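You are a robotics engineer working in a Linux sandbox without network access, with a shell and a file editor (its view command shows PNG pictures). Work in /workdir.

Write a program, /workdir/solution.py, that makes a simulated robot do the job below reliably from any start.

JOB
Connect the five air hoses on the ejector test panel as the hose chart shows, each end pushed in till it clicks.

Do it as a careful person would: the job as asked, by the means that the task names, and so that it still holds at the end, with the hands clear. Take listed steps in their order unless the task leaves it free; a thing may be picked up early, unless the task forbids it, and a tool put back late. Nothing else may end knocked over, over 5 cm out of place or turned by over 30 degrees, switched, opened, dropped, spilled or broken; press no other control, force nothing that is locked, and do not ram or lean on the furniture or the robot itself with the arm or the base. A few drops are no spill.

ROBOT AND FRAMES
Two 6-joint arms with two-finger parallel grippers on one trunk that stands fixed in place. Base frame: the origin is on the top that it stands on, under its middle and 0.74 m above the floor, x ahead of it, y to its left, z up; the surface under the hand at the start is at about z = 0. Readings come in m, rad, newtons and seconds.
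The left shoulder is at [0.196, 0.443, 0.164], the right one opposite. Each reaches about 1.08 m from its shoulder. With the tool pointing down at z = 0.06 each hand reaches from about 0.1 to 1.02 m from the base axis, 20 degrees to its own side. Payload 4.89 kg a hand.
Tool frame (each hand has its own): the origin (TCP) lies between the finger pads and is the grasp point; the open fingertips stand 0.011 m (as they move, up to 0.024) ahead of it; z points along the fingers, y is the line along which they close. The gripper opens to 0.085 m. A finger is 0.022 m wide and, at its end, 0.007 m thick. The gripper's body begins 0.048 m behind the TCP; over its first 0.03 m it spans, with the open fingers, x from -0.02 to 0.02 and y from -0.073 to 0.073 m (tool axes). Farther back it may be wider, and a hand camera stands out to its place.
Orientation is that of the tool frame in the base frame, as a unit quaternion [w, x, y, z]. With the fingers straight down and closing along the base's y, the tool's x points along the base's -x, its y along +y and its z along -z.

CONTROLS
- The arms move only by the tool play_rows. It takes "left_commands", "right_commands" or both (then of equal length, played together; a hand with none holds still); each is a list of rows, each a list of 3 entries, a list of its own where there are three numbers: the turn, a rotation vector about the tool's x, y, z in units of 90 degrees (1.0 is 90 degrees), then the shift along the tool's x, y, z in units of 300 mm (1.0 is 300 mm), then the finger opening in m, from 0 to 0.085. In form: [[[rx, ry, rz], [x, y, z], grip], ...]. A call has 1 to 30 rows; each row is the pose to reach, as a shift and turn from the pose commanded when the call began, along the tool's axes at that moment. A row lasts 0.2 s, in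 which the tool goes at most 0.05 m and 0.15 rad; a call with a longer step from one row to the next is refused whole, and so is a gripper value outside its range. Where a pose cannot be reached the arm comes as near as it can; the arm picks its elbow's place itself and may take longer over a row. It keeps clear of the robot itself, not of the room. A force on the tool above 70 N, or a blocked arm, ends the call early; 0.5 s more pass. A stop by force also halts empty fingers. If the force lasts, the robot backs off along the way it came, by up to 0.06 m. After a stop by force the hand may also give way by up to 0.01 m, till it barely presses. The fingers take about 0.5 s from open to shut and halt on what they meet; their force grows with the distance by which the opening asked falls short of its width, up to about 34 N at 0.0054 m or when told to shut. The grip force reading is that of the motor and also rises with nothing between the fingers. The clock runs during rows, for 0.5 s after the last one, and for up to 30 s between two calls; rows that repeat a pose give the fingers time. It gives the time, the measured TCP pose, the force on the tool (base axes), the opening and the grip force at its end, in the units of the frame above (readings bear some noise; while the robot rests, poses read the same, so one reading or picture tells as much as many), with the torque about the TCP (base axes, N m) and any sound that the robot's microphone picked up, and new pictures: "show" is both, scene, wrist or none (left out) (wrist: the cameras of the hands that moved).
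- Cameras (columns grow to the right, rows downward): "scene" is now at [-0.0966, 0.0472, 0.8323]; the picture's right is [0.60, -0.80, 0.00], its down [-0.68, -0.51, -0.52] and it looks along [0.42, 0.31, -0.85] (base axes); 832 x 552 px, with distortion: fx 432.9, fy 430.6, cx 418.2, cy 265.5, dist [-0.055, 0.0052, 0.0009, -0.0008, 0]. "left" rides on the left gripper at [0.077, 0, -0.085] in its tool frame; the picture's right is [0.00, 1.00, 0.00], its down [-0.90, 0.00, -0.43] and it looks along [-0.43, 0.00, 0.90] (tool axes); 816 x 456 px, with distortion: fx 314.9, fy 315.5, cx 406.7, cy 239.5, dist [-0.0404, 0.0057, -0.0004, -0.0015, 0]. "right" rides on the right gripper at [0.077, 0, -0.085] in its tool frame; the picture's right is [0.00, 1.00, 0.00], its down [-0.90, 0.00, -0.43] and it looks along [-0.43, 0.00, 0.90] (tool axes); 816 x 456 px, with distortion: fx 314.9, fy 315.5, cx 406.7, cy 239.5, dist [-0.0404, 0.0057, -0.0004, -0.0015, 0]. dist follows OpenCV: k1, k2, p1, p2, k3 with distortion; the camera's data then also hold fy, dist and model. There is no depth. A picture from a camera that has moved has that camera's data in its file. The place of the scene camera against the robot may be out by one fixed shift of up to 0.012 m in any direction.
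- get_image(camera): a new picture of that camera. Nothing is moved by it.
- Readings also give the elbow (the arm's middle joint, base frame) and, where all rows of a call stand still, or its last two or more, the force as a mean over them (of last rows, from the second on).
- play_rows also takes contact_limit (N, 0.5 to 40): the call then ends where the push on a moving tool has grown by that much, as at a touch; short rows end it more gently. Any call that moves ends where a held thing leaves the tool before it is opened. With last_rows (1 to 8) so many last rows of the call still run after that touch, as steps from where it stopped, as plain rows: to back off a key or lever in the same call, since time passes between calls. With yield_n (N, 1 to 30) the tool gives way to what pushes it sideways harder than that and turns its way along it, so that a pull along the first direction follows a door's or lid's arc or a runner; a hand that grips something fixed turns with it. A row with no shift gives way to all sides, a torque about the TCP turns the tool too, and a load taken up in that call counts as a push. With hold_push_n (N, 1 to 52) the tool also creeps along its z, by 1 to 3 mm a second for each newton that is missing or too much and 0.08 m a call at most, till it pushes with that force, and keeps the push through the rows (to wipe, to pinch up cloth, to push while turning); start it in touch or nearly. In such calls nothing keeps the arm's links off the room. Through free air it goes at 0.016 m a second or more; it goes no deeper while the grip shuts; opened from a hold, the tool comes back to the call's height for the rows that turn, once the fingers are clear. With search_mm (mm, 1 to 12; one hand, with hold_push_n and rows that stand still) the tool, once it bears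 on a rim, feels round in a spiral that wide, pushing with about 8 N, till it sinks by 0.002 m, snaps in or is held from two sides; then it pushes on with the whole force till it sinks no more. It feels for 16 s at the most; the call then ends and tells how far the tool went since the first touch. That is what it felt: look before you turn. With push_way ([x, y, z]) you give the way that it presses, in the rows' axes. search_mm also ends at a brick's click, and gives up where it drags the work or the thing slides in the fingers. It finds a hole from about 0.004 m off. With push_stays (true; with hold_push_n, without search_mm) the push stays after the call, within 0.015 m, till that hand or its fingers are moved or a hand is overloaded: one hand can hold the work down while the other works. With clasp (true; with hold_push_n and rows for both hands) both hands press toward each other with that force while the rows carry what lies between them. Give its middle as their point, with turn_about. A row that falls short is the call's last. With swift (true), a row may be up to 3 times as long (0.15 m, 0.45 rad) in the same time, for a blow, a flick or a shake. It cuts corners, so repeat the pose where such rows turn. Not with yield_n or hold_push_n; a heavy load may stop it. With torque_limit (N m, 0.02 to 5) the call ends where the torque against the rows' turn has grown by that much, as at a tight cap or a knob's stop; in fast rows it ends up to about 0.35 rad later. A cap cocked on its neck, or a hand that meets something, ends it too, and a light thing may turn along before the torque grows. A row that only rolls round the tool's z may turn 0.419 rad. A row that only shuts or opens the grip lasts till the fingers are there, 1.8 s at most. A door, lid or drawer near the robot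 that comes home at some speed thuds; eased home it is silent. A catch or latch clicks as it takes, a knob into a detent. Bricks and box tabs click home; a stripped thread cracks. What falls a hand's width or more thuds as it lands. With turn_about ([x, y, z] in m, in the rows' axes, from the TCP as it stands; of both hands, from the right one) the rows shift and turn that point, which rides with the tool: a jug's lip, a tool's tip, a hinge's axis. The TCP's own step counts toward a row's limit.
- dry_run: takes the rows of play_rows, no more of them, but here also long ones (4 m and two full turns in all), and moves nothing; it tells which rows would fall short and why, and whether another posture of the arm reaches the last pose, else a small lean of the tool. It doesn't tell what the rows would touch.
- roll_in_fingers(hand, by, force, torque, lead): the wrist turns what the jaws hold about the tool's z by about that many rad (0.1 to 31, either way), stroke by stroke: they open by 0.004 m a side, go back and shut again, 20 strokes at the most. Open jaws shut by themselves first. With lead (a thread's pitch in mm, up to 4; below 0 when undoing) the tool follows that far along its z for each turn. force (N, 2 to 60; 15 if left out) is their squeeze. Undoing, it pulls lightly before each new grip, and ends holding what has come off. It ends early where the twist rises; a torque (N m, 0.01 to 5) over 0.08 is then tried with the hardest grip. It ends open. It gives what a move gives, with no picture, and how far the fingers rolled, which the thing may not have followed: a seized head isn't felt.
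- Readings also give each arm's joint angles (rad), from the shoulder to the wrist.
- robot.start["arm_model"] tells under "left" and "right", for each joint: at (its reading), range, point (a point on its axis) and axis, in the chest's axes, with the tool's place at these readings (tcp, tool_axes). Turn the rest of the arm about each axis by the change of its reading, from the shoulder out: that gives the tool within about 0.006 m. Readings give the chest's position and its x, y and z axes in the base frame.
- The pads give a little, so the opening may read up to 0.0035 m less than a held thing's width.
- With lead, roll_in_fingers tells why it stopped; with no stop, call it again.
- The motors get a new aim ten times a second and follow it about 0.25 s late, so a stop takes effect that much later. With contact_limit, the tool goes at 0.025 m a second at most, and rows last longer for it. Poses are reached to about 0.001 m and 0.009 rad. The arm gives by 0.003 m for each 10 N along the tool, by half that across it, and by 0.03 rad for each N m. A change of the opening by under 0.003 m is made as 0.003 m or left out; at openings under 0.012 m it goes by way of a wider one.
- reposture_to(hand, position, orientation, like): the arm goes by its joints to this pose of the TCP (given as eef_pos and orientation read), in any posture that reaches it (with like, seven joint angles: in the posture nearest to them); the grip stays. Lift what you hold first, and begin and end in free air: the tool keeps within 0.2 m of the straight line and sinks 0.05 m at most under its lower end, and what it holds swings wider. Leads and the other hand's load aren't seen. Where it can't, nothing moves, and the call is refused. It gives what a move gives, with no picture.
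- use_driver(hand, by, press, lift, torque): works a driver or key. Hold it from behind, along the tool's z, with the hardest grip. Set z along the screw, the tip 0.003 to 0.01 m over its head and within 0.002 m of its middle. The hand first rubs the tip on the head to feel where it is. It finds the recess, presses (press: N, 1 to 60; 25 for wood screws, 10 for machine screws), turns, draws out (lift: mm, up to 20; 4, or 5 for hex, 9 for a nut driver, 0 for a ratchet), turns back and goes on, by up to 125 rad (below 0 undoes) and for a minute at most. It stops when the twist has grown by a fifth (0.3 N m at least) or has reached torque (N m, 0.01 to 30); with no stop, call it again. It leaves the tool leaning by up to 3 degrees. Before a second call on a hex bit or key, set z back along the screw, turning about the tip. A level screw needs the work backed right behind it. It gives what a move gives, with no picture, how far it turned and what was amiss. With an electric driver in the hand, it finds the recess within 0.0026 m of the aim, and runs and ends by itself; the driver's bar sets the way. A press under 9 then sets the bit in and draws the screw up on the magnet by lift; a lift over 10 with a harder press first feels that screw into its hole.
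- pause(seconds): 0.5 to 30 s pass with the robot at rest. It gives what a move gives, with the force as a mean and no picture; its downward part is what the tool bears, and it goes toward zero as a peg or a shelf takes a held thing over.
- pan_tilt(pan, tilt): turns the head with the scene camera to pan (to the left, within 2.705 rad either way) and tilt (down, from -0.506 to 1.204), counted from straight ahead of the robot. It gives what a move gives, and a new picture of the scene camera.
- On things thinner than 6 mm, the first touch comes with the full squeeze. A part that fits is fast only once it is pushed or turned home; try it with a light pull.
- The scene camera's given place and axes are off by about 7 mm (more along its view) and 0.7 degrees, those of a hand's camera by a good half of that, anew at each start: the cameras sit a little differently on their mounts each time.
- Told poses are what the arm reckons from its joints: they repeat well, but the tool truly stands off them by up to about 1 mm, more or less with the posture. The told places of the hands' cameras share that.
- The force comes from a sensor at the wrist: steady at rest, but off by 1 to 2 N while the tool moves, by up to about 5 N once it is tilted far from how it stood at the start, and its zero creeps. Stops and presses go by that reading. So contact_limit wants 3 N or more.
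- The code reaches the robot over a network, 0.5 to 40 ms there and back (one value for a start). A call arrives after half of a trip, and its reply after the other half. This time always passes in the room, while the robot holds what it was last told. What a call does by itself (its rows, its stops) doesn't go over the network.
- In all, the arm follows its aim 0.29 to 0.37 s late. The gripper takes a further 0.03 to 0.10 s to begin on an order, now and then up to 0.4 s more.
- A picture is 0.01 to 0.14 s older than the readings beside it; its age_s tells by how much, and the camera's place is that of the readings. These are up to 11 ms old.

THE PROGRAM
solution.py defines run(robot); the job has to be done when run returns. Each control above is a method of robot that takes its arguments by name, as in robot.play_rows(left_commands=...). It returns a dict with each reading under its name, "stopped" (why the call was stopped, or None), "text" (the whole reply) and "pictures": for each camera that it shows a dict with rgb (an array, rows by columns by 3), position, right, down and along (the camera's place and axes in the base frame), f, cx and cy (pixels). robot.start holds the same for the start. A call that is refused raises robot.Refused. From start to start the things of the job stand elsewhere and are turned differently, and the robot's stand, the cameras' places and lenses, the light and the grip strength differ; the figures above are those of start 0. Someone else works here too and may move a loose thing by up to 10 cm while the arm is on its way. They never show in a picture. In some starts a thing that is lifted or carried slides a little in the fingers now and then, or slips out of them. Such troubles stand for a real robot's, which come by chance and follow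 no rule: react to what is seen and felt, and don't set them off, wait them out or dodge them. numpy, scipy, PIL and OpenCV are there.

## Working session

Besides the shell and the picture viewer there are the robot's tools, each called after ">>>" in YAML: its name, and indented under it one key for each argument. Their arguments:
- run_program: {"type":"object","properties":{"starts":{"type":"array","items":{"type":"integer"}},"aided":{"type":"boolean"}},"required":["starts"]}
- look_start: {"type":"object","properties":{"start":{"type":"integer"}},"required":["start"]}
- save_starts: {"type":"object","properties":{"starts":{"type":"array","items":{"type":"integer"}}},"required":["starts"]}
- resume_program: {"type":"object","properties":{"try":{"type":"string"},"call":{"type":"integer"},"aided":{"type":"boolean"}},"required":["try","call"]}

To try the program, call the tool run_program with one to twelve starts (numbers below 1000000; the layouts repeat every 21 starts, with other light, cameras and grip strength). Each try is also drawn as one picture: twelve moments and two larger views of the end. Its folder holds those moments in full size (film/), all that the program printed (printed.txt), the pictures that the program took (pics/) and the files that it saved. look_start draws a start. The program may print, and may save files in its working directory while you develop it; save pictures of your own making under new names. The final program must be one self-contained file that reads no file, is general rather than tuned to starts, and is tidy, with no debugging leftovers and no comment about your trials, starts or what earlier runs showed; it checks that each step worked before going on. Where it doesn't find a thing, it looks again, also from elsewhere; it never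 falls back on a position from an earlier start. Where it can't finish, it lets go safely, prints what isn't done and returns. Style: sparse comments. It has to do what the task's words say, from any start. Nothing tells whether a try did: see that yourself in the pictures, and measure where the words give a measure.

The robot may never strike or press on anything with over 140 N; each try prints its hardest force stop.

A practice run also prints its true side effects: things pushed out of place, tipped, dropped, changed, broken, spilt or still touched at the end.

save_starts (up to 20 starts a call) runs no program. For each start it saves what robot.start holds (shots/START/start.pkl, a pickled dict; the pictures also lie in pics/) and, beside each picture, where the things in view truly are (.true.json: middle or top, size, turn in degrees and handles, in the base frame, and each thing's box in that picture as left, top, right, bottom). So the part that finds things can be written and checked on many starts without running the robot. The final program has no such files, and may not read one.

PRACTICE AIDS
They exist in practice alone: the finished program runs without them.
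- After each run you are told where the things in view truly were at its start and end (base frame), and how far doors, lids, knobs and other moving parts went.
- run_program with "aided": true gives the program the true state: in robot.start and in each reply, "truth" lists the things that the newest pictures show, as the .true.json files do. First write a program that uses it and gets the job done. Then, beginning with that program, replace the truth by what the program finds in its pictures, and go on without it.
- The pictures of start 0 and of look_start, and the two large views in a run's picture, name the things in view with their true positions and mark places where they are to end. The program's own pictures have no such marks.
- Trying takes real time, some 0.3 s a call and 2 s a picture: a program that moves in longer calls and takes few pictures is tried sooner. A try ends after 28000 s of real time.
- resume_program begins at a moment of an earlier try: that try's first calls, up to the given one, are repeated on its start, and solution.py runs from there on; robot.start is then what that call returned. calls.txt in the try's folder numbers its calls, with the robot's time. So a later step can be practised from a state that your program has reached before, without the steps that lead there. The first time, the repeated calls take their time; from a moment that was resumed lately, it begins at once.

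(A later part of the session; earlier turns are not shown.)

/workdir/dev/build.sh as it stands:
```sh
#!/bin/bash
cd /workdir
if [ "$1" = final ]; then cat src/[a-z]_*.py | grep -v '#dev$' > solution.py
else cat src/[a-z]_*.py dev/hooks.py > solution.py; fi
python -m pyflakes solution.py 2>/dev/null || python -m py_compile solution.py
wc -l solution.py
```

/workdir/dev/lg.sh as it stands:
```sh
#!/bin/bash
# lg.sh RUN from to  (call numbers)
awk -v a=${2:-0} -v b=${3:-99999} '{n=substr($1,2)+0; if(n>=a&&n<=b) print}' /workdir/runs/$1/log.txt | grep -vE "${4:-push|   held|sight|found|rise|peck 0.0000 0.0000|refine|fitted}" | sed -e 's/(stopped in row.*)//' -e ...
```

```bash
cd /workdir; for r in 064_start2103 064_start2116 064_start2118; do echo == $r; dev/lg.sh $r 0 9999 | grep -E "STEP|SETBACK|FORCED|draw|flop|plan second|pop|traced" | cut -c1-140 | head -90 | tail -n +12; done | head -170
```

```text
== 064_start2103
[186 422s p36]   plan second 0.5360 out 77.9184 0.1566
[190 432s p38]   plan second 0.4898 out 77.7863 0.1573
[198 446s p40] FORCED weak
[224 478s p42] SETBACK the yellow end did not click in LEFT BACK
[232 498s p42] STEP (yellow, (1B, LEFT BACK)) (1B) 1
[238 508s p45]   traced 1.0000 [0.295  0.5801 0.0147] [ 0.3813  0.1896 -0.9048] err [-1.  -0.9 -6.3] yaw 26/-11.0 tilt 25.2/26
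[238 508s p45]   plan second 1.9694 out 80.2019 0.1557
[242 518s p47]   plan second 0.8138 out 80.1876 0.1558
[279 575s p54]   traced 1.0000 [0.2695 0.4233 0.066 ] [-0.018   0.004  -0.9998] err [-0.5 -2.7 -4. ] yaw 168/-16.0 tilt 1.1/4
[279 575s p54] STEP (yellow, (2B, RIGHT BACK)) () 0
[306 644s p63]   flop -78.0000 now None None best (2B, 7) 0.7707
[312 656s p65]   flop -74.0000 now (2B, 7) 0.8000 best (2B, 7) 0.8000
[334 690s p67] STEP (yellow, (2B, RIGHT BACK)) (2B) 0
[334 690s p67] FORCED replug
[334 690s p67] STEP (yellow, (2B, RIGHT BACK)) (2B) 2
[346 709s p71]       !! None (heard: pop) [0.2668 0.3641 0.1066] F [ 0.39 -1.88 -1.51] M [0.29 0.07 0.02]
[346 709s p71]     draw [-0.432  -0.2129 -0.6621] 0.0127 {'pop', 'snap'}
[352 729s p73]   flop -78.0000 now None None best (RIGHT BACK, 7) 1.2664
[358 740s p75]   flop -78.0000 now (RIGHT BACK, 7) 1.2664 best (RIGHT BACK, 7) 1.2664
[358 740s p75] FORCED weak
[396 819s p77] SETBACK the yellow end did not click in RIGHT BACK
[397 820s p77] STEP (yellow, (2B, RIGHT BACK)) () 3
[422 880s p86]   flop -60.0000 now None None best (RIGHT BACK, 7) 3.4389
[428 892s p88]   flop -56.0000 now (RIGHT BACK, 7) 3.7882 best (RIGHT BACK, 6) 3.5135
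[451 928s p90] STEP (yellow, (2B, RIGHT BACK)) (RIGHT BACK) 0
[457 937s p93]   traced 1.0000 [0.4393 0.297  0.0092] [ 0.6937  0.3402 -0.6349] err [-0.7 -2.  -3.8] yaw 26/93.0 tilt 50.6/50
[457 937s p93]   plan second 11.8719 out 10.4906 0.1681
[457 937s p93] SETBACK the free end of the hose in RIGHT BACK cannot be brought to 2B
[458 940s p93] STEP (yellow, (2B, RIGHT BACK)) (RIGHT BACK) 2
[471 963s p97]       !! None (heard: pop) [0.2714 0.255  0.1011] F [-0.25 -1.4  -1.14] M [ 0.2  -0.01 -0.06]
[471 963s p97]     draw [ 0.2627  0.0368 -0.4791] 0.0127 {'pop', 'snap'}
[477 984s p99]   flop -54.0000 now None None best (RIGHT BACK, 4) 4.5995
[483 996s p101]   flop -54.0000 now (RIGHT BACK, 4) 4.5995 best (RIGHT BACK, 4) 4.5995
[504 1029s p103] STEP (yellow, (2B, RIGHT BACK)) (RIGHT BACK) 0
[510 1038s p106]   traced 1.0000 [0.4361 0.212  0.0118] [ 0.8371  0.0188 -0.5468] err [ 2.1 -2.  -1.2] yaw 1/67.0 tilt 56.9/50
[510 1038s p106]   plan second 3.9884 out -18.8224 0.1674
[514 1044s p108]   plan second 13.4590 out -18.7482 0.1681
[514 1044s p108] SETBACK the free end of the hose in RIGHT BACK cannot be brought to 2B
[524 1068s p112] STEP (yellow, (2B, RIGHT BACK)) (RIGHT BACK) 2
[536 1093s p116]       !! None (heard: pop) [0.28   0.2801 0.0998] F [-1.49  1.25  1.45] M [ 0.03 -0.16  0.18]
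[536 1093s p116]     draw [0.2568 0.2815 0.1074] 0.0127 {'pop'}
[543 1130s p116] STEP (yellow, (2B, RIGHT BACK)) () 2
[568 1192s p125]   flop 68.0000 now None None best (2B, 18) 1.4219
[574 1206s p127]   flop 62.0000 now (2B, 18) 1.4118 best (2B, 18) 1.4118
[597 1241s p129] STEP (yellow, (2B, RIGHT BACK)) (2B) 0
[603 1252s p132]   traced 0.9630 [0.2367 0.1976 0.0084] [-0.0161 -0.8318 -0.5548] err [-0.3 -4.4 -3.6] yaw -91/18.0 tilt 56.3/54
[603 1252s p132]   plan second None out -100.6743 0.1795
[603 1252s p132] SETBACK the free end of the hose in 2B cannot be brought to RIGHT BACK
[610 1263s p135] STEP (yellow, (2B, RIGHT BACK)) (2B) 2
[622 1291s p139]       !! None (heard: pop) [0.2813 0.377  0.1065] F [-0.2  -0.11 -0.27] M [ 0.02  0.03 -0.08]
[622 1291s p139]     draw [-0.0306 -0.2082 -0.7246] 0.0127 {'pop'}
[628 1312s p141]   flop 62.0000 now None None best (RIGHT BACK, 23) 1.9432
[636 1335s p143]   flop 74.0000 now (RIGHT BACK, 23) 2.1571 best (RIGHT BACK, 22) 1.9553
[659 1370s p145] STEP (yellow, (2B, RIGHT BACK)) (RIGHT BACK) 0
[665 1377s p148]   traced 1.0000 [0.4128 0.1443 0.013 ] [ 0.7813 -0.3854 -0.491 ] err [4.8 0.3 2. ] yaw -26/78.0 tilt 60.6/56
[665 1377s p148]   plan second 3.1533 out -42.7524 0.1834
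[670 1390s p150]   plan second 3.1938 out -42.7987 0.1829
[677 1400s p151] SETBACK the fingers met something on their way to the yellow end
[688 1422s p155] STEP (yellow, (2B, RIGHT BACK)) (RIGHT BACK) 1
[694 1431s p158]   traced 1.0000 [0.4135 0.1421 0.0091] [ 0.7774 -0.4097 -0.4772] err [ 3.5 -1.9 -1.9] yaw -28/79.0 tilt 61.5/57
[694 1431s p158]   plan second 4.1468 out -42.7466 0.1836
[698 1439s p160]   plan second 4.4679 out -42.6614 0.1845
[740 1510s p167]   traced 1.0000 [0.2764 0.2645 0.0701] [ 0.2031 -0.0806 -0.9758] err [ 2.4 -3.5  7.1] yaw -22/9.0 tilt 12.6/5
[740 1510s p167] STEP (blue, (1A, LEFT OUT)) () 0
[767 1584s p176]   flop 80.0000 now None None best (2A, 24) 0.5347
[773 1597s p178]   flop 76.0000 now (2A, 24) 0.5876 best (2A, 24) 0.5876
[793 1628s p180] STEP (blue, (2A, RIGHT OUT)) (2A) 0
[799 1635s p183]   traced 0.9630 [0.4508 0.2571 0.0136] [ 0.4711 -0.334  -0.8164] err [ 2.8 -0.9 -2.4] yaw -35/113.0 tilt 35.3/33
[799 1635s p183]   plan second 0.5099 out -43.4020 0.1766
[804 1650s p185]   plan second 0.4976 out -43.3058 0.1765
[842 1710s p192]   traced 0.9630 [0.3212 0.3761 0.0667] [ 0.1343 -0.0819 -0.9876] err [ 2.2 -2.9 -3.3] yaw -31/-22.0 tilt 9.0/4
[842 1710s p192] STEP (blue, (1A, LEFT OUT)) () 0
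[873 1785s p204]   flop -52.0000 now None None best (LEFT OUT, 9) 2.4904
[879 1796s p206]   flop -52.0000 now (LEFT OUT, 9) 2.4904 best (LEFT OUT, 9) 2.4904
[901 1830s p208] STEP (blue, (1A, LEFT OUT)) (LEFT OUT) 0
[907 1837s p211]   traced 1.0000 [0.4949 0.6378 0.0164] [ 0.5534  0.2642 -0.7899] err [ 2.9 -2.2  0.4] yaw 26/-101.0 tilt 37.8/34
[907 1837s p211]   plan second 2.9683 out 34.8048 0.1785
[911 1844s p213]   plan second 2.9877 out 34.8633 0.1791
[952 1913s p220]   traced 0.9630 [0.3467 0.5357 0.0622] [ 0.1217 -0.0311 -0.9921] err [ 2.7 -1.3 -0.8] yaw -14/-9.0 tilt 7.2/4
== 064_start2116
[167 374s p37]   plan second 2.3731 out -71.6802 0.1643
[171 382s p39]   plan second 2.3651 out -71.5392 0.1647
[186 415s p41] FORCED weak
[217 458s p43] SETBACK the yellow end did not click in 2B
[230 495s p43] STEP (yellow, (2B, RIGHT BACK)) (RIGHT BACK) 1
[236 505s p46]   traced 1.0000 [0.3956 0.1643 0.0101] [ 0.2456 -0.1501 -0.9577] err [ 3.6 -2.7 -7.9] yaw -31/-102.0 tilt 16.7/15
[236 505s p46]   plan second 1.9256 out -40.8013 0.1543
[240 511s p48]   plan second 1.9176 out -40.6326 0.1545
[282 581s p55]   traced 1.0000 [0.2768 0.2693 0.0584] [ 0.1431 -0.0371 -0.989 ] err [ 2.8  1.3 -5.6] yaw -15/-169.0 tilt 8.5/4
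[282 581s p55] STEP (yellow, (1B, LEFT BACK)) () 1
[314 660s p67]   flop -50.0000 now None None best (1B, 16) 1.5608
[320 674s p69]   flop -52.0000 now (1B, 16) 1.4810 best (1B, 16) 1.4810
[341 707s p71] STEP (yellow, (1B, LEFT BACK)) (1B) 0
[341 707s p71] FORCED replug
[341 707s p71] STEP (yellow, (1B, LEFT BACK)) (1B) 2
[352 726s p75]       !! None (heard: pop) [0.2833 0.428  0.1076] F [ 0.62  0.36 -0.21] M [-0.03  0.03  0.  ]
[352 726s p75]     draw [ 0.2136 -0.3331 -0.6664] 0.0127 {'snap', 'pop'}
[358 746s p77]   flop -74.0000 now None None best (LEFT BACK, 11) 1.8295
[364 759s p79]   flop -72.0000 now (LEFT BACK, 11) 1.8746 best (LEFT BACK, 11) 1.8746
[364 759s p79] FORCED weak
[408 850s p81] SETBACK the yellow end did not click in LEFT BACK
[409 851s p81] STEP (yellow, (1B, LEFT BACK)) () 3
[442 934s p93]   flop -34.0000 now None None best (LEFT BACK, 11) 3.3701
[448 949s p95]   flop -34.0000 now (LEFT BACK, 11) 3.3701 best (LEFT BACK, 11) 3.3701
[486 1006s p97] STEP (yellow, (1B, LEFT BACK)) (LEFT BACK) 0
[492 1019s p100]   traced 1.0000 [0.3026 0.6994 0.0133] [-0.2462  0.5192 -0.8185] err [ 1.6 -0.6 -1.7] yaw 115/136.0 tilt 35.1/37
[492 1019s p100]   plan second 39.6544 out 81.0072 0.1647
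[492 1019s p100] SETBACK the free end of the hose in LEFT BACK cannot be brought to 1B
[501 1035s p104] STEP (yellow, (1B, LEFT BACK)) (LEFT BACK) 2
[514 1061s p108]       !! None (heard: pop) [0.2872 0.5333 0.1022] F [0.45 1.1  0.24] M [-0.15  0.01  0.11]
[514 1061s p108]     draw [-0.2052  0.1375 -0.6186] 0.0127 {'pop'}
[522 1099s p108] STEP (yellow, (1B, LEFT BACK)) () 2
[554 1179s p120]   flop -42.0000 now None None best (1B, 17) 3.9810
[560 1191s p122]   flop -42.0000 now (1B, 17) 3.9810 best (1B, 17) 3.9810
[583 1227s p124] STEP (yellow, (1B, LEFT BACK)) (1B) 0
[589 1238s p127]   traced 1.0000 [0.1725 0.5603 0.0183] [-0.5725  0.2373 -0.7848] err [-0.5  2.3 -0.7] yaw 157/-177.0 tilt 38.3/36
[589 1238s p127]   plan second 0.6103 out 126.4534 0.1634
[593 1246s p129]   plan second 0.6313 out 126.7171 0.1641
[633 1310s p136]   traced 1.0000 [0.2711 0.4225 0.0725] [ 0.0074 -0.081  -0.9967] err [ 0.1 -3.5  3.5] yaw -85/-101.0 tilt 4.7/3
[633 1310s p136] FORCED pop
[649 1341s p144] STEP (yellow, (1B, LEFT BACK)) (LEFT BACK, 1B) 0
[671 1379s p148] STEP (blue, (1A, LEFT OUT)) () 0
[698 1452s p157]   flop 0.0000 now None None best (RIGHT OUT, 5) 1.8588
[705 1469s p159]   flop -8.0000 now (RIGHT OUT, 5) 1.4058 best (RIGHT OUT, 5) 1.4058
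[745 1529s p161] STEP (blue, (2A, RIGHT OUT)) (RIGHT OUT) 0
[751 1541s p164]   traced 1.0000 [0.4686 0.3863 0.0146] [ 0.4447  0.3773 -0.8124] err [ 2.6 -1.7 -1.4] yaw 40/-23.0 tilt 35.7/32
[751 1541s p164]   plan second 0.7627 out 44.8543 0.1699
[755 1550s p166]   plan second 0.7575 out 44.9531 0.1713
[795 1616s p173]   traced 0.9630 [0.3442 0.2705 0.0638] [ 0.0567  0.0441 -0.9974] err [0.2 3.5 0.8] yaw 38/-73.0 tilt 4.1/3
[795 1616s p173] STEP (blue, (1A, LEFT OUT)) () 0
[827 1697s p185]   flop -42.0000 now None None best (LEFT OUT, 9) 2.5300
[833 1707s p187]   flop -44.0000 now (LEFT OUT, 9) 2.4839 best (LEFT OUT, 9) 2.4839
[858 1748s p189] STEP (blue, (1A, LEFT OUT)) (LEFT OUT) 0
[864 1755s p192]   traced 1.0000 [0.4717 0.6669 0.0131] [ 0.4467  0.3901 -0.8052] err [ 3.7  0.9 -2.9] yaw 41/-82.0 tilt 36.4/33
[864 1755s p192]   plan second 3.4633 out 46.2394 0.1777
[868 1761s p194]   plan second 3.2758 out 46.3062 0.1786
[909 1835s p201]   traced 0.9630 [0.3481 0.5378 0.0596] [ 0.115  -0.0267 -0.993 ] err [ 4.1  0.8 -3.4] yaw -13/-7.0 tilt 6.8/3
[909 1835s p201] STEP (black, (P, AIR)) () 0
[936 1907s p210]   flop 58.0000 now None None best (AIR, 24) 1.1967
[942 1922s p212]   flop 48.0000 now (AIR, 24) 1.3561 best (AIR, 24) 1.3561
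[964 1957s p214] STEP (black, (P, AIR)) (AIR) 0
[970 1964s p217]   traced 1.0000 [0.4416 0.3167 0.0122] [ 0.1827 -0.5078 -0.8419] err [ 2.6 -2.3 -3.8] yaw -70/72.0 tilt 32.7/30
[970 1964s p217]   plan second 0.5275 out -74.7169 0.1749
[975 1978s p219]   plan second 0.4341 out -74.6179 0.1747
[1014 2040s p226]   traced 1.0000 [0.3964 0.4857 0.071 ] [ 0.1236 -0.1738 -0.977 ] err [ 3.4 -2.3 -2. ] yaw -55/-41.0 tilt 12.3/4
== 064_start2118
[191 452s p37]   plan second 0.5694 out 83.6357 0.1503
[195 458s p39]   plan second 0.5933 out 83.5663 0.1498
[206 477s p41] FORCED weak
[235 516s p43] SETBACK the yellow end did not click in LEFT BACK
[243 537s p43] STEP (yellow, (1B, LEFT BACK)) (1B) 1
[249 547s p46]   traced 1.0000 [0.282  0.5826 0.0196] [ 0.3814  0.1648 -0.9096] err [ 1.   1.6 -3.4] yaw 23/-138.0 tilt 24.5/26
[249 547s p46]   plan second 1.0288 out 85.8208 0.1549
[253 557s p48]   plan second 1.1890 out 85.8413 0.1545
[292 616s p55]   traced 1.0000 [0.2687 0.4236 0.067 ] [-0.1203  0.0044 -0.9927] err [-1.3 -2.4 -2. ] yaw 178/130.0 tilt 6.9/3
[292 616s p55] STEP (yellow, (2B, RIGHT BACK)) () 0
[318 682s p64]   flop -40.0000 now None None best (RIGHT BACK, 6) 3.3380
[324 694s p66]   flop -32.0000 now (RIGHT BACK, 6) 5.2911 best (RIGHT BACK, 24) 4.9797
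[362 750s p68] STEP (yellow, (2B, RIGHT BACK)) (RIGHT BACK) 0
[362 750s p68] FORCED replug
[362 750s p68] STEP (yellow, (2B, RIGHT BACK)) (RIGHT BACK) 2
[375 772s p72]       !! None (heard: pop) [0.2755 0.2549 0.102 ] F [ 1.15 -0.06 -0.67] M [-0.03  0.18  0.16]
[375 772s p72]     draw [-0.0269  0.3714 -0.5256] 0.0129 {'snap', 'pop'}
[381 793s p74]   flop -72.0000 now None None best (RIGHT BACK, 4) 1.4248
[387 806s p76]   flop -72.0000 now (RIGHT BACK, 4) 1.4248 best (RIGHT BACK, 4) 1.4248
[387 806s p76] FORCED weak
[432 893s p78] SETBACK the yellow end did not click in RIGHT BACK
[433 894s p78] STEP (yellow, (2B, RIGHT BACK)) () 3
[459 956s p87]   flop -22.0000 now None None best (RIGHT BACK, 24) 4.0226
```

```bash
cd /workdir; dev/build.sh final; awk 'length>120' solution.py; grep -nE "log\(|DEV|versus|#dev" solution.py; cp solution.py dev/final_b.py
```

```text
1880 solution.py
607:    tints["black"] = -0.3 * np.log(view.gray + 20) - 0.3 * np.abs(tints["blue"])
```

>>> run_program:
  starts: [4200,4201,4202,4203,4204,4205,4206,4207,4208,4209,4215,4220]

```text
start 4200: the program ran to its end; ended at 1034 s after 543 calls; force stops 0; side effects: none; picture: runs/065_start4200/film.png
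truly, at the start (base frame, m): black hose middle [0.442, 0.795, 0.004]; black hose end middle [0.309, 0.78, 0.007], turned -82.0 degrees; black hose end middle [0.575, 0.816, 0.007], turned -82.0 degrees; blue hose middle [0.296, 0.665, 0.004]; blue hose end middle [0.163, 0.687, 0.006], turned -98.0 degrees; blue hose end middle [0.429, 0.649, 0.006], turned -98.0 degrees; yellow hose middle [0.45, 0.725, 0.004]; yellow hose end middle [0.316, 0.721, 0.007], turned -87.0 degrees; yellow hose end middle [0.584, 0.735, 0.007], turned -87.0 degrees; blue hose middle [0.377, 0.142, 0.004]; blue hose end middle [0.243, 0.138, 0.006], turned -87.0 degrees; blue hose end middle [0.511, 0.152, 0.006], turned -87.0 degrees; yellow hose middle [0.31, 0.217, 0.004]; yellow hose end middle [0.179, 0.244, 0.007], turned -100.0 degrees; yellow hose end middle [0.443, 0.195, 0.007], turned -100.0 degrees; yellow cloth middle [0.344, -0.137, 0.021], its own corners [[0.382, -0.096, 0.055], [0.292, -0.062, 0.03], [0.294, -0.196, 0.005], [0.382, -0.23, 0.014]], 29% lying open
truly, at the end (base frame, m): black hose middle [0.378, 0.494, 0.145]; black hose end middle [0.393, 0.538, 0.074], turned 163.0 degrees; black hose end middle [0.37, 0.453, 0.07], turned -157.0 degrees; blue hose middle [0.336, 0.372, 0.137]; blue hose end middle [0.345, 0.317, 0.064], turned -46.0 degrees; blue hose end middle [0.32, 0.428, 0.069], turned -1.0 degrees; yellow hose middle [0.272, 0.532, 0.137]; yellow hose end middle [0.274, 0.587, 0.063], turned -138.0 degrees; yellow hose end middle [0.27, 0.477, 0.069], turned -118.0 degrees; blue hose middle [0.331, 0.533, 0.136]; blue hose end middle [0.32, 0.476, 0.069], turned 59.0 degrees; blue hose end middle [0.345, 0.588, 0.064], turned -54.0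 degrees; yellow hose middle [0.276, 0.371, 0.137]; yellow hose end middle [0.274, 0.317, 0.063], turned -34.0 degrees; yellow hose end middle [0.271, 0.429, 0.07], turned -90.0 degrees; yellow cloth middle [0.344, -0.137, 0.021], its own corners [[0.382, -0.096, 0.055], [0.292, -0.062, 0.03], [0.294, -0.196, 0.005], [0.382, -0.23, 0.014]], 29% lying open
the yellow end clicked in LEFT BACK
the yellow end clicked in 1B
the yellow end clicked in RIGHT BACK
the yellow end clicked in 2B
the blue end clicked in RIGHT OUT
the blue end clicked in 2A
the blue end clicked in 1A
the blue end clicked in LEFT OUT
the black end clicked in AIR
the black end clicked in P
all five hoses are connected

start 4201: the program ran to its end; ended at 1141 s after 593 calls; force stops 0; side effects: none; picture: runs/065_start4201/film.png
truly, at the start (base frame, m): black hose middle [0.263, 0.656, 0.005]; black hose end middle [0.151, 0.582, 0.007], turned 123.0 degrees; black hose end middle [0.379, 0.723, 0.008], turned 120.0 degrees; blue hose middle [0.267, 0.654, 0.007]; blue hose end middle [0.158, 0.731, 0.006], turned -126.0 degrees; blue hose end middle [0.386, 0.59, 0.006], turned -117.0 degrees; yellow hose middle [0.343, 0.68, 0.009]; yellow hose end middle [0.214, 0.716, 0.007], turned -110.0 degrees; yellow hose end middle [0.475, 0.655, 0.006], turned -101.0 degrees; blue hose middle [0.499, 0.121, 0.004]; blue hose end middle [0.365, 0.121, 0.006], turned -89.0 degrees; blue hose end middle [0.633, 0.129, 0.006], turned -88.0 degrees; yellow hose middle [0.29, 0.132, 0.004]; yellow hose end middle [0.165, 0.18, 0.007], turned -109.0 degrees; yellow hose end middle [0.417, 0.089, 0.007], turned -109.0 degrees; yellow cloth middle [0.344, -0.187, 0.021], its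 own corners [[0.382, -0.146, 0.055], [0.292, -0.112, 0.03], [0.294, -0.246, 0.005], [0.382, -0.28, 0.014]], 29% lying open
truly, at the end (base frame, m): black hose middle [0.386, 0.444, 0.144]; black hose end middle [0.393, 0.488, 0.073], turned -74.0 degrees; black hose end middle [0.37, 0.402, 0.069], turned 70.0 degrees; blue hose middle [0.319, 0.332, 0.132]; blue hose end middle [0.345, 0.269, 0.064], turned 99.0 degrees; blue hose end middle [0.32, 0.379, 0.07], turned -5.0 degrees; yellow hose middle [0.278, 0.323, 0.137]; yellow hose end middle [0.275, 0.268, 0.064], turned -34.0 degrees; yellow hose end middle [0.27, 0.379, 0.07], turned 40.0 degrees; blue hose middle [0.332, 0.485, 0.136]; blue hose end middle [0.32, 0.426, 0.07], turned 56.0 degrees; blue hose end middle [0.345, 0.538, 0.063], turned -67.0 degrees; yellow hose middle [0.272, 0.482, 0.137]; yellow hose end middle [0.27, 0.426, 0.069], turned 60.0 degrees; yellow hose end middle [0.275, 0.537, 0.064], turned -16.0 degrees; yellow cloth middle [0.344, -0.187, 0.021], its own corners [[0.382, -0.146, 0.055], [0.292, -0.112, 0.03], [0.294, -0.246, 0.005], [0.382, -0.28, 0.014]], 29% lying open
the yellow end clicked in 2B
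the yellow end clicked in RIGHT BACK
the yellow end clicked in 1B
the yellow end clicked in LEFT BACK
the blue end clicked in RIGHT OUT
the blue end clicked in 2A
the blue end clicked in 1A
the blue end clicked in LEFT OUT
the black end clicked in AIR
the black end clicked in P
all five hoses are connected

start 4202: the program ran to its end; ended at 1082 s after 574 calls; force stops 0; side effects: none; picture: runs/065_start4202/film.png
truly, at the start (base frame, m): black hose middle [0.301, 0.689, 0.007]; black hose end middle [0.203, 0.598, 0.007], turned -41.0 degrees; black hose end middle [0.395, 0.786, 0.007], turned -51.0 degrees; blue hose middle [0.444, 0.633, 0.004]; blue hose end middle [0.311, 0.61, 0.006], turned -79.0 degrees; blue hose end middle [0.575, 0.662, 0.006], turned -79.0 degrees; yellow hose middle [0.342, 0.694, 0.004]; yellow hose end middle [0.21, 0.721, 0.007], turned -100.0 degrees; yellow hose end middle [0.474, 0.675, 0.007], turned -99.0 degrees; blue hose middle [0.406, 0.098, 0.004]; blue hose end middle [0.277, 0.136, 0.006], turned -105.0 degrees; blue hose end middle [0.536, 0.067, 0.006], turned -105.0 degrees; yellow hose middle [0.276, 0.198, 0.004]; yellow hose end middle [0.142, 0.199, 0.007], turned -89.0 degrees; yellow hose end middle [0.41, 0.202, 0.007], turned -89.0 degrees; yellow cloth middle [0.344, -0.187, 0.021], its own corners [[0.382, -0.146, 0.055], [0.292, -0.112, 0.03], [0.294, -0.246, 0.005], [0.382, -0.28, 0.014]], 29% lying open
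truly, at the end (base frame, m): black hose middle [0.384, 0.444, 0.144]; black hose end middle [0.369, 0.403, 0.069], turned -62.0 degrees; black hose end middle [0.393, 0.487, 0.073], turned -120.0 degrees; blue hose middle [0.33, 0.321, 0.136]; blue hose end middle [0.32, 0.379, 0.069], turned 119.0 degrees; blue hose end middle [0.345, 0.267, 0.063], turned -112.0 degrees; yellow hose middle [0.274, 0.321, 0.136]; yellow hose end middle [0.275, 0.267, 0.063], turned 42.0 degrees; yellow hose end middle [0.27, 0.379, 0.069], turned -36.0 degrees; blue hose middle [0.337, 0.483, 0.136]; blue hose end middle [0.344, 0.537, 0.063], turned -6.0 degrees; blue hose end middle [0.321, 0.426, 0.069], turned -155.0 degrees; yellow hose middle [0.274, 0.482, 0.137]; yellow hose end middle [0.271, 0.426, 0.069], turned 68.0 degrees; yellow hose end middle [0.275, 0.538, 0.063], turned 3.0 degrees; yellow cloth middle [0.344, -0.187, 0.021], its own corners [[0.382, -0.146, 0.055], [0.292, -0.112, 0.03], [0.294, -0.246, 0.005], [0.382, -0.28, 0.014]], 29% lying open
the yellow end clicked in 2B
the yellow end clicked in RIGHT BACK
the yellow end clicked in 1B
the yellow end clicked in LEFT BACK
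the blue end clicked in 2A
the blue end clicked in RIGHT OUT
the blue end clicked in LEFT OUT
the blue end clicked in 1A
the black end clicked in P
the black end clicked in AIR
all five hoses are connected

start 4203: the program ran to its end; ended at 1153 s after 613 calls; force stops 0; side effects: none; picture: runs/065_start4203/film.png
truly, at the start (base frame, m): black hose middle [0.262, 0.686, 0.005]; black hose end middle [0.13, 0.66, 0.006], turned -79.0 degrees; black hose end middle [0.393, 0.714, 0.007], turned -81.0 degrees; blue hose middle [0.361, 0.635, 0.004]; blue hose end middle [0.227, 0.633, 0.006], turned -88.0 degrees; blue hose end middle [0.495, 0.643, 0.006], turned -88.0 degrees; yellow hose middle [0.362, 0.707, 0.004]; yellow hose end middle [0.229, 0.728, 0.006], turned -100.0 degrees; yellow hose end middle [0.495, 0.7, 0.006], turned -92.0 degrees; blue hose middle [0.285, 0.148, 0.004]; blue hose end middle [0.155, 0.18, 0.006], turned -104.0 degrees; blue hose end middle [0.418, 0.129, 0.006], turned -98.0 degrees; yellow hose middle [0.338, 0.161, 0.007]; yellow hose end middle [0.204, 0.151, 0.007], turned 90.0 degrees; yellow hose end middle [0.472, 0.166, 0.007], turned 93.0 degrees; yellow cloth middle [0.344, -0.187, 0.021], its own corners [[0.382, -0.146, 0.055], [0.292, -0.112, 0.03], [0.294, -0.246, 0.005], [0.382, -0.28, 0.014]], 29% lying open
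truly, at the end (base frame, m): black hose middle [0.385, 0.445, 0.144]; black hose end middle [0.393, 0.488, 0.073], turned -67.0 degrees; black hose end middle [0.37, 0.402, 0.069], turned 106.0 degrees; blue hose middle [0.33, 0.321, 0.137]; blue hose end middle [0.32, 0.378, 0.069], turned 141.0 degrees; blue hose end middle [0.345, 0.268, 0.064], turned -120.0 degrees; yellow hose middle [0.281, 0.316, 0.132]; yellow hose end middle [0.271, 0.379, 0.069], turned -165.0 degrees; yellow hose end middle [0.274, 0.267, 0.063], turned -15.0 degrees; blue hose middle [0.332, 0.482, 0.136]; blue hose end middle [0.344, 0.537, 0.063], turned 6.0 degrees; blue hose end middle [0.321, 0.426, 0.069], turned -150.0 degrees; yellow hose middle [0.274, 0.484, 0.136]; yellow hose end middle [0.275, 0.538, 0.063], turned -118.0 degrees; yellow hose end middle [0.27, 0.426, 0.069], turned 128.0 degrees; yellow cloth middle [0.344, -0.187, 0.021], its own corners [[0.382, -0.146, 0.055], [0.292, -0.112, 0.03], [0.294, -0.246, 0.005], [0.382, -0.28, 0.014]], 29% lying open
the yellow end clicked in RIGHT BACK
the yellow end clicked in 2B
the fingers met something on their way to the yellow end
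the yellow end clicked in 1B
the yellow end clicked in LEFT BACK
the blue end clicked in 2A
the blue end clicked in RIGHT OUT
the blue end clicked in LEFT OUT
the blue end clicked in 1A
the black end clicked in AIR
the black end clicked in P
all five hoses are connected

start 4204: the program ran to its end; ended at 1074 s after 545 calls; force stops 0; side effects: none; picture: runs/065_start4204/film.png
truly, at the start (base frame, m): black hose middle [0.466, 0.7, 0.004]; black hose end middle [0.339, 0.744, 0.007], turned -108.0 degrees; black hose end middle [0.595, 0.662, 0.007], turned -108.0 degrees; blue hose middle [0.3, 0.664, 0.008]; blue hose end middle [0.18, 0.725, 0.007], turned 61.0 degrees; blue hose end middle [0.421, 0.606, 0.007], turned 66.0 degrees; yellow hose middle [0.312, 0.657, 0.004]; yellow hose end middle [0.178, 0.645, 0.007], turned -83.0 degrees; yellow hose end middle [0.445, 0.67, 0.007], turned -86.0 degrees; blue hose middle [0.302, 0.126, 0.004]; blue hose end middle [0.18, 0.182, 0.006], turned -114.0 degrees; blue hose end middle [0.426, 0.075, 0.006], turned -114.0 degrees; yellow hose middle [0.403, 0.15, 0.004]; yellow hose end middle [0.281, 0.205, 0.007], turned -113.0 degrees; yellow hose end middle [0.528, 0.101, 0.007], turned -113.0 degrees; yellow cloth middle [0.344, -0.187, 0.021], its own corners [[0.382, -0.146, 0.055], [0.292, -0.112, 0.03], [0.294, -0.246, 0.005], [0.382, -0.28, 0.014]], 29% lying open
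truly, at the end (base frame, m): black hose middle [0.378, 0.444, 0.144]; black hose end middle [0.393, 0.488, 0.073], turned 170.0 degrees; black hose end middle [0.37, 0.403, 0.069], turned -141.0 degrees; blue hose middle [0.333, 0.324, 0.136]; blue hose end middle [0.345, 0.268, 0.063], turned 63.0 degrees; blue hose end middle [0.319, 0.379, 0.069], turned -23.0 degrees; yellow hose middle [0.268, 0.321, 0.137]; yellow hose end middle [0.27, 0.379, 0.069], turned 136.0 degrees; yellow hose end middle [0.275, 0.267, 0.063], turned -163.0 degrees; blue hose middle [0.334, 0.482, 0.136]; blue hose end middle [0.344, 0.537, 0.063], turned -4.0 degrees; blue hose end middle [0.321, 0.426, 0.069], turned -146.0 degrees; yellow hose middle [0.275, 0.483, 0.137]; yellow hose end middle [0.27, 0.426, 0.069], turned 63.0 degrees; yellow hose end middle [0.275, 0.538, 0.064], turned 2.0 degrees; yellow cloth middle [0.344, -0.187, 0.021], its own corners [[0.382, -0.146, 0.055], [0.292, -0.112, 0.03], [0.294, -0.246, 0.005], [0.382, -0.28, 0.014]], 29% lying open
the yellow end clicked in 2B
the yellow end clicked in RIGHT BACK
the yellow end clicked in 1B
the yellow end clicked in LEFT BACK
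the blue end clicked in 2A
the blue end clicked in RIGHT OUT
the blue end clicked in LEFT OUT
the blue end clicked in 1A
the black end clicked in AIR
the black end clicked in P
all five hoses are connected

start 4205: the program ran to its end; ended at 1204 s after 611 calls; force stops 0; side effects: none; picture: runs/065_start4205/film.png
truly, at the start (base frame, m): black hose middle [0.44, 0.693, 0.004]; black hose end middle [0.306, 0.684, 0.007], turned -86.0 degrees; black hose end middle [0.573, 0.712, 0.006], turned -82.0 degrees; blue hose middle [0.471, 0.576, 0.004]; blue hose end middle [0.337, 0.565, 0.006], turned -84.0 degrees; blue hose end middle [0.604, 0.594, 0.006], turned -84.0 degrees; yellow hose middle [0.296, 0.663, 0.009]; yellow hose end middle [0.169, 0.62, 0.006], turned -71.0 degrees; yellow hose end middle [0.419, 0.716, 0.007], turned -65.0 degrees; blue hose middle [0.252, 0.149, 0.008]; blue hose end middle [0.128, 0.201, 0.006], turned -112.0 degrees; blue hose end middle [0.378, 0.104, 0.007], turned -108.0 degrees; yellow hose middle [0.289, 0.118, 0.004]; yellow hose end middle [0.16, 0.082, 0.007], turned -74.0 degrees; yellow hose end middle [0.417, 0.158, 0.007], turned -74.0 degrees; yellow cloth middle [0.344, -0.237, 0.021], its own corners [[0.382, -0.196, 0.055], [0.292, -0.162, 0.03], [0.294, -0.296, 0.005], [0.382, -0.33, 0.014]], 29% lying open
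truly, at the end (base frame, m): black hose middle [0.378, 0.394, 0.145]; black hose end middle [0.393, 0.438, 0.073], turned -153.0 degrees; black hose end middle [0.37, 0.352, 0.07], turned -164.0 degrees; blue hose middle [0.329, 0.271, 0.137]; blue hose end middle [0.32, 0.329, 0.069], turned 149.0 degrees; blue hose end middle [0.345, 0.218, 0.064], turned -149.0 degrees; yellow hose middle [0.27, 0.269, 0.138]; yellow hose end middle [0.27, 0.328, 0.07], turned 116.0 degrees; yellow hose end middle [0.275, 0.217, 0.064], turned -110.0 degrees; blue hose middle [0.319, 0.436, 0.135]; blue hose end middle [0.319, 0.376, 0.069], turned 38.0 degrees; blue hose end middle [0.344, 0.488, 0.065], turned -49.0 degrees; yellow hose middle [0.266, 0.424, 0.133]; yellow hose end middle [0.274, 0.487, 0.063], turned 6.0 degrees; yellow hose end middle [0.271, 0.376, 0.069], turned -91.0 degrees; yellow cloth middle [0.344, -0.237, 0.021], its own corners [[0.382, -0.196, 0.055], [0.292, -0.162, 0.03], [0.294, -0.296, 0.005], [0.382, -0.33, 0.014]], 29% lying open
the yellow end clicked in 2B
the yellow end clicked in RIGHT BACK
the yellow end clicked in LEFT BACK
the yellow end clicked in 1B
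the blue end clicked in 2A
the blue end clicked in RIGHT OUT
the blue end clicked in LEFT OUT
the free end of the hose in LEFT OUT cannot be brought to 1A
the blue end clicked in 1A
the blue end clicked in LEFT OUT
the black end clicked in AIR
the black end clicked in P
all five hoses are connected

start 4206: the program ran to its end; ended at 1061 s after 564 calls; force stops 0; side effects: none; picture: runs/065_start4206/film.png
truly, at the start (base frame, m): black hose middle [0.319, 0.721, 0.004]; black hose end middle [0.185, 0.74, 0.006], turned -97.0 degrees; black hose end middle [0.452, 0.708, 0.006], turned -97.0 degrees; blue hose middle [0.412, 0.641, 0.004]; blue hose end middle [0.277, 0.645, 0.006], turned -90.0 degrees; blue hose end middle [0.546, 0.643, 0.006], turned -90.0 degrees; yellow hose middle [0.478, 0.692, 0.008]; yellow hose end middle [0.344, 0.678, 0.007], turned 95.0 degrees; yellow hose end middle [0.612, 0.703, 0.007], turned 96.0 degrees; blue hose middle [0.295, 0.073, 0.004]; blue hose end middle [0.175, 0.134, 0.006], turned -115.0 degrees; blue hose end middle [0.418, 0.018, 0.006], turned -115.0 degrees; yellow hose middle [0.32, 0.167, 0.004]; yellow hose end middle [0.186, 0.179, 0.007], turned -94.0 degrees; yellow hose end middle [0.454, 0.161, 0.007], turned -94.0 degrees; yellow cloth middle [0.344, -0.187, 0.021], its own corners [[0.382, -0.146, 0.055], [0.292, -0.112, 0.03], [0.294, -0.246, 0.005], [0.382, -0.28, 0.014]], 29% lying open
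truly, at the end (base frame, m): black hose middle [0.387, 0.444, 0.143]; black hose end middle [0.394, 0.488, 0.073], turned -167.0 degrees; black hose end middle [0.369, 0.403, 0.069], turned -5.0 degrees; blue hose middle [0.327, 0.324, 0.136]; blue hose end middle [0.32, 0.379, 0.069], turned 128.0 degrees; blue hose end middle [0.345, 0.268, 0.063], turned -139.0 degrees; yellow hose middle [0.276, 0.322, 0.136]; yellow hose end middle [0.275, 0.267, 0.063], turned -101.0 degrees; yellow hose end middle [0.27, 0.378, 0.069], turned 107.0 degrees; blue hose middle [0.336, 0.482, 0.136]; blue hose end middle [0.344, 0.537, 0.063], turned -7.0 degrees; blue hose end middle [0.321, 0.426, 0.069], turned -145.0 degrees; yellow hose middle [0.272, 0.482, 0.137]; yellow hose end middle [0.27, 0.426, 0.069], turned 64.0 degrees; yellow hose end middle [0.275, 0.537, 0.063], turned -27.0 degrees; yellow cloth middle [0.344, -0.187, 0.021], its own corners [[0.382, -0.146, 0.055], [0.292, -0.112, 0.03], [0.294, -0.246, 0.005], [0.382, -0.28, 0.014]], 29% lying open
the yellow end clicked in 2B
the yellow end clicked in RIGHT BACK
the yellow end clicked in 1B
the yellow end clicked in LEFT BACK
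the blue end clicked in 2A
the blue end clicked in RIGHT OUT
the blue end clicked in LEFT OUT
the blue end clicked in 1A
the black end clicked in P
the black end clicked in AIR
all five hoses are connected

start 4207: the program ran to its end; ended at 1042 s after 555 calls; force stops 0; side effects: none; picture: runs/065_start4207/film.png
truly, at the start (base frame, m): black hose middle [0.501, 0.633, 0.004]; black hose end middle [0.371, 0.667, 0.007], turned -103.0 degrees; black hose end middle [0.632, 0.605, 0.007], turned -103.0 degrees; blue hose middle [0.303, 0.561, 0.009]; blue hose end middle [0.17, 0.547, 0.006], turned 97.0 degrees; blue hose end middle [0.437, 0.577, 0.006], turned 96.0 degrees; yellow hose middle [0.245, 0.583, 0.004]; yellow hose end middle [0.12, 0.631, 0.006], turned -109.0 degrees; yellow hose end middle [0.372, 0.54, 0.006], turned -110.0 degrees; blue hose middle [0.283, 0.038, 0.004]; blue hose end middle [0.157, 0.085, 0.006], turned -108.0 degrees; blue hose end middle [0.409, -0.008, 0.006], turned -112.0 degrees; yellow hose middle [0.411, 0.106, 0.004]; yellow hose end middle [0.279, 0.132, 0.006], turned -98.0 degrees; yellow hose end middle [0.543, 0.083, 0.006], turned -102.0 degrees; yellow cloth middle [0.344, -0.237, 0.021], its own corners [[0.382, -0.196, 0.055], [0.292, -0.162, 0.03], [0.294, -0.296, 0.005], [0.382, -0.33, 0.014]], 29% lying open
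truly, at the end (base frame, m): black hose middle [0.379, 0.393, 0.144]; black hose end middle [0.393, 0.438, 0.074], turned 176.0 degrees; black hose end middle [0.37, 0.352, 0.07], turned -156.0 degrees; blue hose middle [0.329, 0.272, 0.137]; blue hose end middle [0.32, 0.329, 0.07], turned 153.0 degrees; blue hose end middle [0.345, 0.218, 0.064], turned -148.0 degrees; yellow hose middle [0.276, 0.434, 0.137]; yellow hose end middle [0.27, 0.376, 0.069], turned -23.0 degrees; yellow hose end middle [0.275, 0.488, 0.064], turned 4.0 degrees; blue hose middle [0.333, 0.431, 0.136]; blue hose end middle [0.344, 0.487, 0.063], turned -9.0 degrees; blue hose end middle [0.321, 0.376, 0.07], turned -130.0 degrees; yellow hose middle [0.278, 0.275, 0.136]; yellow hose end middle [0.269, 0.329, 0.069], turned -41.0 degrees; yellow hose end middle [0.275, 0.217, 0.063], turned 101.0 degrees; yellow cloth middle [0.344, -0.237, 0.021], its own corners [[0.382, -0.196, 0.055], [0.292, -0.162, 0.03], [0.294, -0.296, 0.005], [0.382, -0.33, 0.014]], 29% lying open
the yellow end clicked in 1B
the yellow end clicked in LEFT BACK
the yellow end clicked in 2B
the yellow end clicked in RIGHT BACK
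the blue end clicked in 2A
the blue end clicked in RIGHT OUT
the blue end clicked in LEFT OUT
the blue end clicked in 1A
the black end clicked in AIR
the black end clicked in P
all five hoses are connected

start 4208: the program ran to its end; ended at 1304 s after 677 calls; force stops 0; side effects: none; picture: runs/065_start4208/film.png
truly, at the start (base frame, m): black hose middle [0.398, 0.744, 0.004]; black hose end middle [0.264, 0.751, 0.007], turned -91.0 degrees; black hose end middle [0.532, 0.744, 0.007], turned -91.0 degrees; blue hose middle [0.447, 0.648, 0.004]; blue hose end middle [0.318, 0.611, 0.006], turned -72.0 degrees; blue hose end middle [0.574, 0.691, 0.006], turned -72.0 degrees; yellow hose middle [0.245, 0.607, 0.004]; yellow hose end middle [0.124, 0.549, 0.007], turned -63.0 degrees; yellow hose end middle [0.364, 0.67, 0.007], turned -63.0 degrees; blue hose middle [0.455, 0.104, 0.004]; blue hose end middle [0.322, 0.092, 0.006], turned -83.0 degrees; blue hose end middle [0.588, 0.123, 0.006], turned -83.0 degrees; yellow hose middle [0.304, 0.184, 0.004]; yellow hose end middle [0.174, 0.22, 0.007], turned -104.0 degrees; yellow hose end middle [0.434, 0.154, 0.007], turned -104.0 degrees; yellow cloth middle [0.344, -0.187, 0.021], its own corners [[0.382, -0.146, 0.055], [0.292, -0.112, 0.03], [0.294, -0.246, 0.005], [0.382, -0.28, 0.014]], 29% lying open
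truly, at the end (base frame, m): black hose middle [0.38, 0.444, 0.144]; black hose end middle [0.393, 0.488, 0.073], turned -171.0 degrees; black hose end middle [0.37, 0.403, 0.069], turned 167.0 degrees; blue hose middle [0.331, 0.322, 0.137]; blue hose end middle [0.32, 0.378, 0.07], turned 161.0 degrees; blue hose end middle [0.345, 0.268, 0.063], turned -154.0 degrees; yellow hose middle [0.269, 0.321, 0.137]; yellow hose end middle [0.27, 0.379, 0.069], turned 141.0 degrees; yellow hose end middle [0.275, 0.267, 0.063], turned -166.0 degrees; blue hose middle [0.318, 0.481, 0.133]; blue hose end middle [0.344, 0.538, 0.064], turned -21.0 degrees; blue hose end middle [0.32, 0.426, 0.07], turned -143.0 degrees; yellow hose middle [0.272, 0.479, 0.136]; yellow hose end middle [0.275, 0.538, 0.063], turned -163.0 degrees; yellow hose end middle [0.271, 0.426, 0.069], turned -165.0 degrees; yellow cloth middle [0.344, -0.187, 0.021], its own corners [[0.382, -0.146, 0.055], [0.292, -0.112, 0.03], [0.294, -0.246, 0.005], [0.382, -0.28, 0.014]], 29% lying open
the yellow end clicked in 2B
the yellow end clicked in RIGHT BACK
the yellow end did not click in 1B
the yellow end clicked in 1B
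the yellow end clicked in LEFT BACK
the blue end clicked in 2A
the blue end clicked in RIGHT OUT
the blue end clicked in LEFT OUT
the blue end clicked in 1A
the black end clicked in AIR
the black end clicked in P
all five hoses are connected

start 4209: the program ran to its end; ended at 1086 s after 579 calls; force stops 0; side effects: none; picture: runs/065_start4209/film.png
truly, at the start (base frame, m): black hose middle [0.444, 0.669, 0.004]; black hose end middle [0.312, 0.648, 0.007], turned -80.0 degrees; black hose end middle [0.576, 0.696, 0.007], turned -80.0 degrees; blue hose middle [0.313, 0.617, 0.004]; blue hose end middle [0.179, 0.607, 0.006], turned -84.0 degrees; blue hose end middle [0.446, 0.634, 0.006], turned -84.0 degrees; yellow hose middle [0.338, 0.68, 0.004]; yellow hose end middle [0.203, 0.678, 0.007], turned -88.0 degrees; yellow hose end middle [0.472, 0.687, 0.007], turned -88.0 degrees; blue hose middle [0.288, 0.139, 0.004]; blue hose end middle [0.168, 0.2, 0.006], turned -115.0 degrees; blue hose end middle [0.41, 0.084, 0.006], turned -116.0 degrees; yellow hose middle [0.376, 0.212, 0.004]; yellow hose end middle [0.242, 0.212, 0.006], turned -89.0 degrees; yellow hose end middle [0.51, 0.222, 0.006], turned -86.0 degrees; yellow cloth middle [0.344, -0.187, 0.021], its own corners [[0.382, -0.146, 0.055], [0.292, -0.112, 0.03], [0.294, -0.246, 0.005], [0.382, -0.28, 0.014]], 29% lying open
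truly, at the end (base frame, m): black hose middle [0.384, 0.448, 0.144]; black hose end middle [0.394, 0.487, 0.074], turned 162.0 degrees; black hose end middle [0.369, 0.403, 0.069], turned -34.0 degrees; blue hose middle [0.332, 0.322, 0.137]; blue hose end middle [0.344, 0.268, 0.064], turned 144.0 degrees; blue hose end middle [0.321, 0.378, 0.07], turned 3.0 degrees; yellow hose middle [0.268, 0.322, 0.137]; yellow hose end middle [0.27, 0.379, 0.069], turned 138.0 degrees; yellow hose end middle [0.275, 0.267, 0.064], turned -166.0 degrees; blue hose middle [0.336, 0.483, 0.136]; blue hose end middle [0.344, 0.537, 0.063], turned 3.0 degrees; blue hose end middle [0.321, 0.426, 0.069], turned -155.0 degrees; yellow hose middle [0.271, 0.483, 0.137]; yellow hose end middle [0.275, 0.538, 0.063], turned -174.0 degrees; yellow hose end middle [0.271, 0.426, 0.07], turned -100.0 degrees; yellow cloth middle [0.344, -0.187, 0.021], its own corners [[0.382, -0.146, 0.055], [0.292, -0.112, 0.03], [0.294, -0.246, 0.005], [0.382, -0.28, 0.014]], 29% lying open
the yellow end clicked in 2B
the yellow end clicked in RIGHT BACK
the yellow end clicked in 1B
the yellow end has moved
the yellow end clicked in LEFT BACK
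the blue end clicked in RIGHT OUT
the blue end clicked in 2A
the blue end clicked in LEFT OUT
the blue end clicked in 1A
the black end clicked in P
the black end clicked in AIR
all five hoses are connected

start 4215: the program ran to its end; ended at 1162 s after 615 calls; force stops 0; side effects: none; picture: runs/065_start4215/film.png
truly, at the start (base frame, m): black hose middle [0.22, 0.78, 0.004]; black hose end middle [0.087, 0.769, 0.006], turned -86.0 degrees; black hose end middle [0.352, 0.805, 0.007], turned -79.0 degrees; blue hose middle [0.226, 0.697, 0.004]; blue hose end middle [0.092, 0.709, 0.006], turned -94.0 degrees; blue hose end middle [0.36, 0.691, 0.006], turned -94.0 degrees; yellow hose middle [0.313, 0.77, 0.007]; yellow hose end middle [0.198, 0.839, 0.007], turned -116.0 degrees; yellow hose end middle [0.426, 0.696, 0.007], turned -125.0 degrees; blue hose middle [0.205, 0.162, 0.004]; blue hose end middle [0.079, 0.208, 0.006], turned -109.0 degrees; blue hose end middle [0.334, 0.122, 0.006], turned -109.0 degrees; yellow hose middle [0.268, 0.204, 0.004]; yellow hose end middle [0.134, 0.205, 0.007], turned -89.0 degrees; yellow hose end middle [0.403, 0.208, 0.007], turned -89.0 degrees; yellow cloth middle [0.294, -0.137, 0.021], its own corners [[0.333, -0.096, 0.055], [0.243, -0.061, 0.03], [0.244, -0.195, 0.005], [0.332, -0.23, 0.014]], 29% lying open
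truly, at the end (base frame, m): black hose middle [0.333, 0.496, 0.144]; black hose end middle [0.344, 0.537, 0.073], turned 152.0 degrees; black hose end middle [0.319, 0.452, 0.07], turned 31.0 degrees; blue hose middle [0.289, 0.546, 0.125]; blue hose end middle [0.27, 0.477, 0.07], turned -3.0 degrees; blue hose end middle [0.296, 0.589, 0.063], turned 27.0 degrees; yellow hose middle [0.226, 0.531, 0.136]; yellow hose end middle [0.22, 0.477, 0.069], turned 92.0 degrees; yellow hose end middle [0.225, 0.588, 0.063], turned 4.0 degrees; blue hose middle [0.285, 0.374, 0.137]; blue hose end middle [0.294, 0.317, 0.063], turned -55.0 degrees; blue hose end middle [0.271, 0.428, 0.069], turned -116.0 degrees; yellow hose middle [0.22, 0.375, 0.137]; yellow hose end middle [0.22, 0.428, 0.069], turned 48.0 degrees; yellow hose end middle [0.224, 0.318, 0.064], turned 175.0 degrees; yellow cloth middle [0.294, -0.137, 0.021], its own corners [[0.333, -0.096, 0.055], [0.243, -0.061, 0.03], [0.244, -0.195, 0.005], [0.332, -0.23, 0.014]], 29% lying open
the yellow end clicked in LEFT BACK
the yellow end clicked in 1B
the blue end clicked in 1A
the blue end clicked in LEFT OUT
the black end clicked in P
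the black end clicked in AIR
the yellow end clicked in RIGHT BACK
the yellow end clicked in 2B
the blue end clicked in RIGHT OUT
the free end of the hose in RIGHT OUT cannot be brought to 2A
the blue end clicked in RIGHT OUT
the blue end clicked in 2A
all five hoses are connected

start 4220: the program ran to its end; ended at 1208 s after 658 calls; force stops 0; side effects: none; picture: runs/065_start4220/film.png
truly, at the start (base frame, m): black hose middle [0.4, 0.782, 0.004]; black hose end middle [0.267, 0.799, 0.007], turned -96.0 degrees; black hose end middle [0.534, 0.771, 0.007], turned -96.0 degrees; blue hose middle [0.26, 0.657, 0.007]; blue hose end middle [0.39, 0.621, 0.012], turned -107.0 degrees; yellow hose middle [0.361, 0.713, 0.004]; yellow hose end middle [0.23, 0.744, 0.006], turned -100.0 degrees; yellow hose end middle [0.491, 0.68, 0.006], turned -107.0 degrees; blue hose middle [0.361, 0.138, 0.004]; blue hose end middle [0.229, 0.162, 0.006], turned -99.0 degrees; blue hose end middle [0.494, 0.12, 0.006], turned -99.0 degrees; yellow hose middle [0.306, 0.231, 0.004]; yellow hose end middle [0.173, 0.213, 0.007], turned -81.0 degrees; yellow hose end middle [0.438, 0.254, 0.007], turned -81.0 degrees; yellow cloth middle [0.294, -0.137, 0.021], its own corners [[0.333, -0.096, 0.055], [0.243, -0.061, 0.03], [0.244, -0.195, 0.005], [0.332, -0.23, 0.014]], 29% lying open; hose chart middle [0.597, 0.435, 0.133], turned -90.0 degrees
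truly, at the end (base frame, m): black hose middle [0.332, 0.493, 0.144]; black hose end middle [0.343, 0.538, 0.073], turned -156.0 degrees; black hose end middle [0.32, 0.452, 0.069], turned 160.0 degrees; blue hose middle [0.298, 0.521, 0.128]; blue hose end middle [0.296, 0.588, 0.064], turned -145.0 degrees; blue hose end middle [0.271, 0.476, 0.069], turned -23.0 degrees; yellow hose middle [0.228, 0.538, 0.136]; yellow hose end middle [0.219, 0.477, 0.069], turned -48.0 degrees; yellow hose end middle [0.226, 0.588, 0.064], turned 2.0 degrees; blue hose middle [0.281, 0.375, 0.136]; blue hose end middle [0.294, 0.317, 0.063], turned -60.0 degrees; blue hose end middle [0.27, 0.428, 0.069], turned -122.0 degrees; yellow hose middle [0.225, 0.372, 0.137]; yellow hose end middle [0.224, 0.317, 0.064], turned -33.0 degrees; yellow hose end middle [0.22, 0.428, 0.07], turned -88.0 degrees; yellow cloth middle [0.294, -0.137, 0.021], its own corners [[0.333, -0.096, 0.055], [0.243, -0.061, 0.03], [0.244, -0.195, 0.005], [0.332, -0.23, 0.014]], 29% lying open
the yellow end clicked in 1B
the free end of the hose in 1B cannot be brought to LEFT BACK
the yellow end clicked in 1B
the yellow end clicked in LEFT BACK
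the blue end clicked in 1A
the blue end clicked in LEFT OUT
the black end clicked in AIR
the black end clicked in P
the yellow end clicked in RIGHT BACK
the yellow end clicked in 2B
the blue end clicked in RIGHT OUT
the free end of the hose in RIGHT OUT cannot be brought to 2A
the blue end clicked in RIGHT OUT
the blue end clicked in 2A
all five hoses are connected
```

```bash
cd /workdir; ls runs/065_start4220
cp -r src dev/snap065
```

```text
calls.txt
film
film.png
pics
printed.txt
solution.py
```

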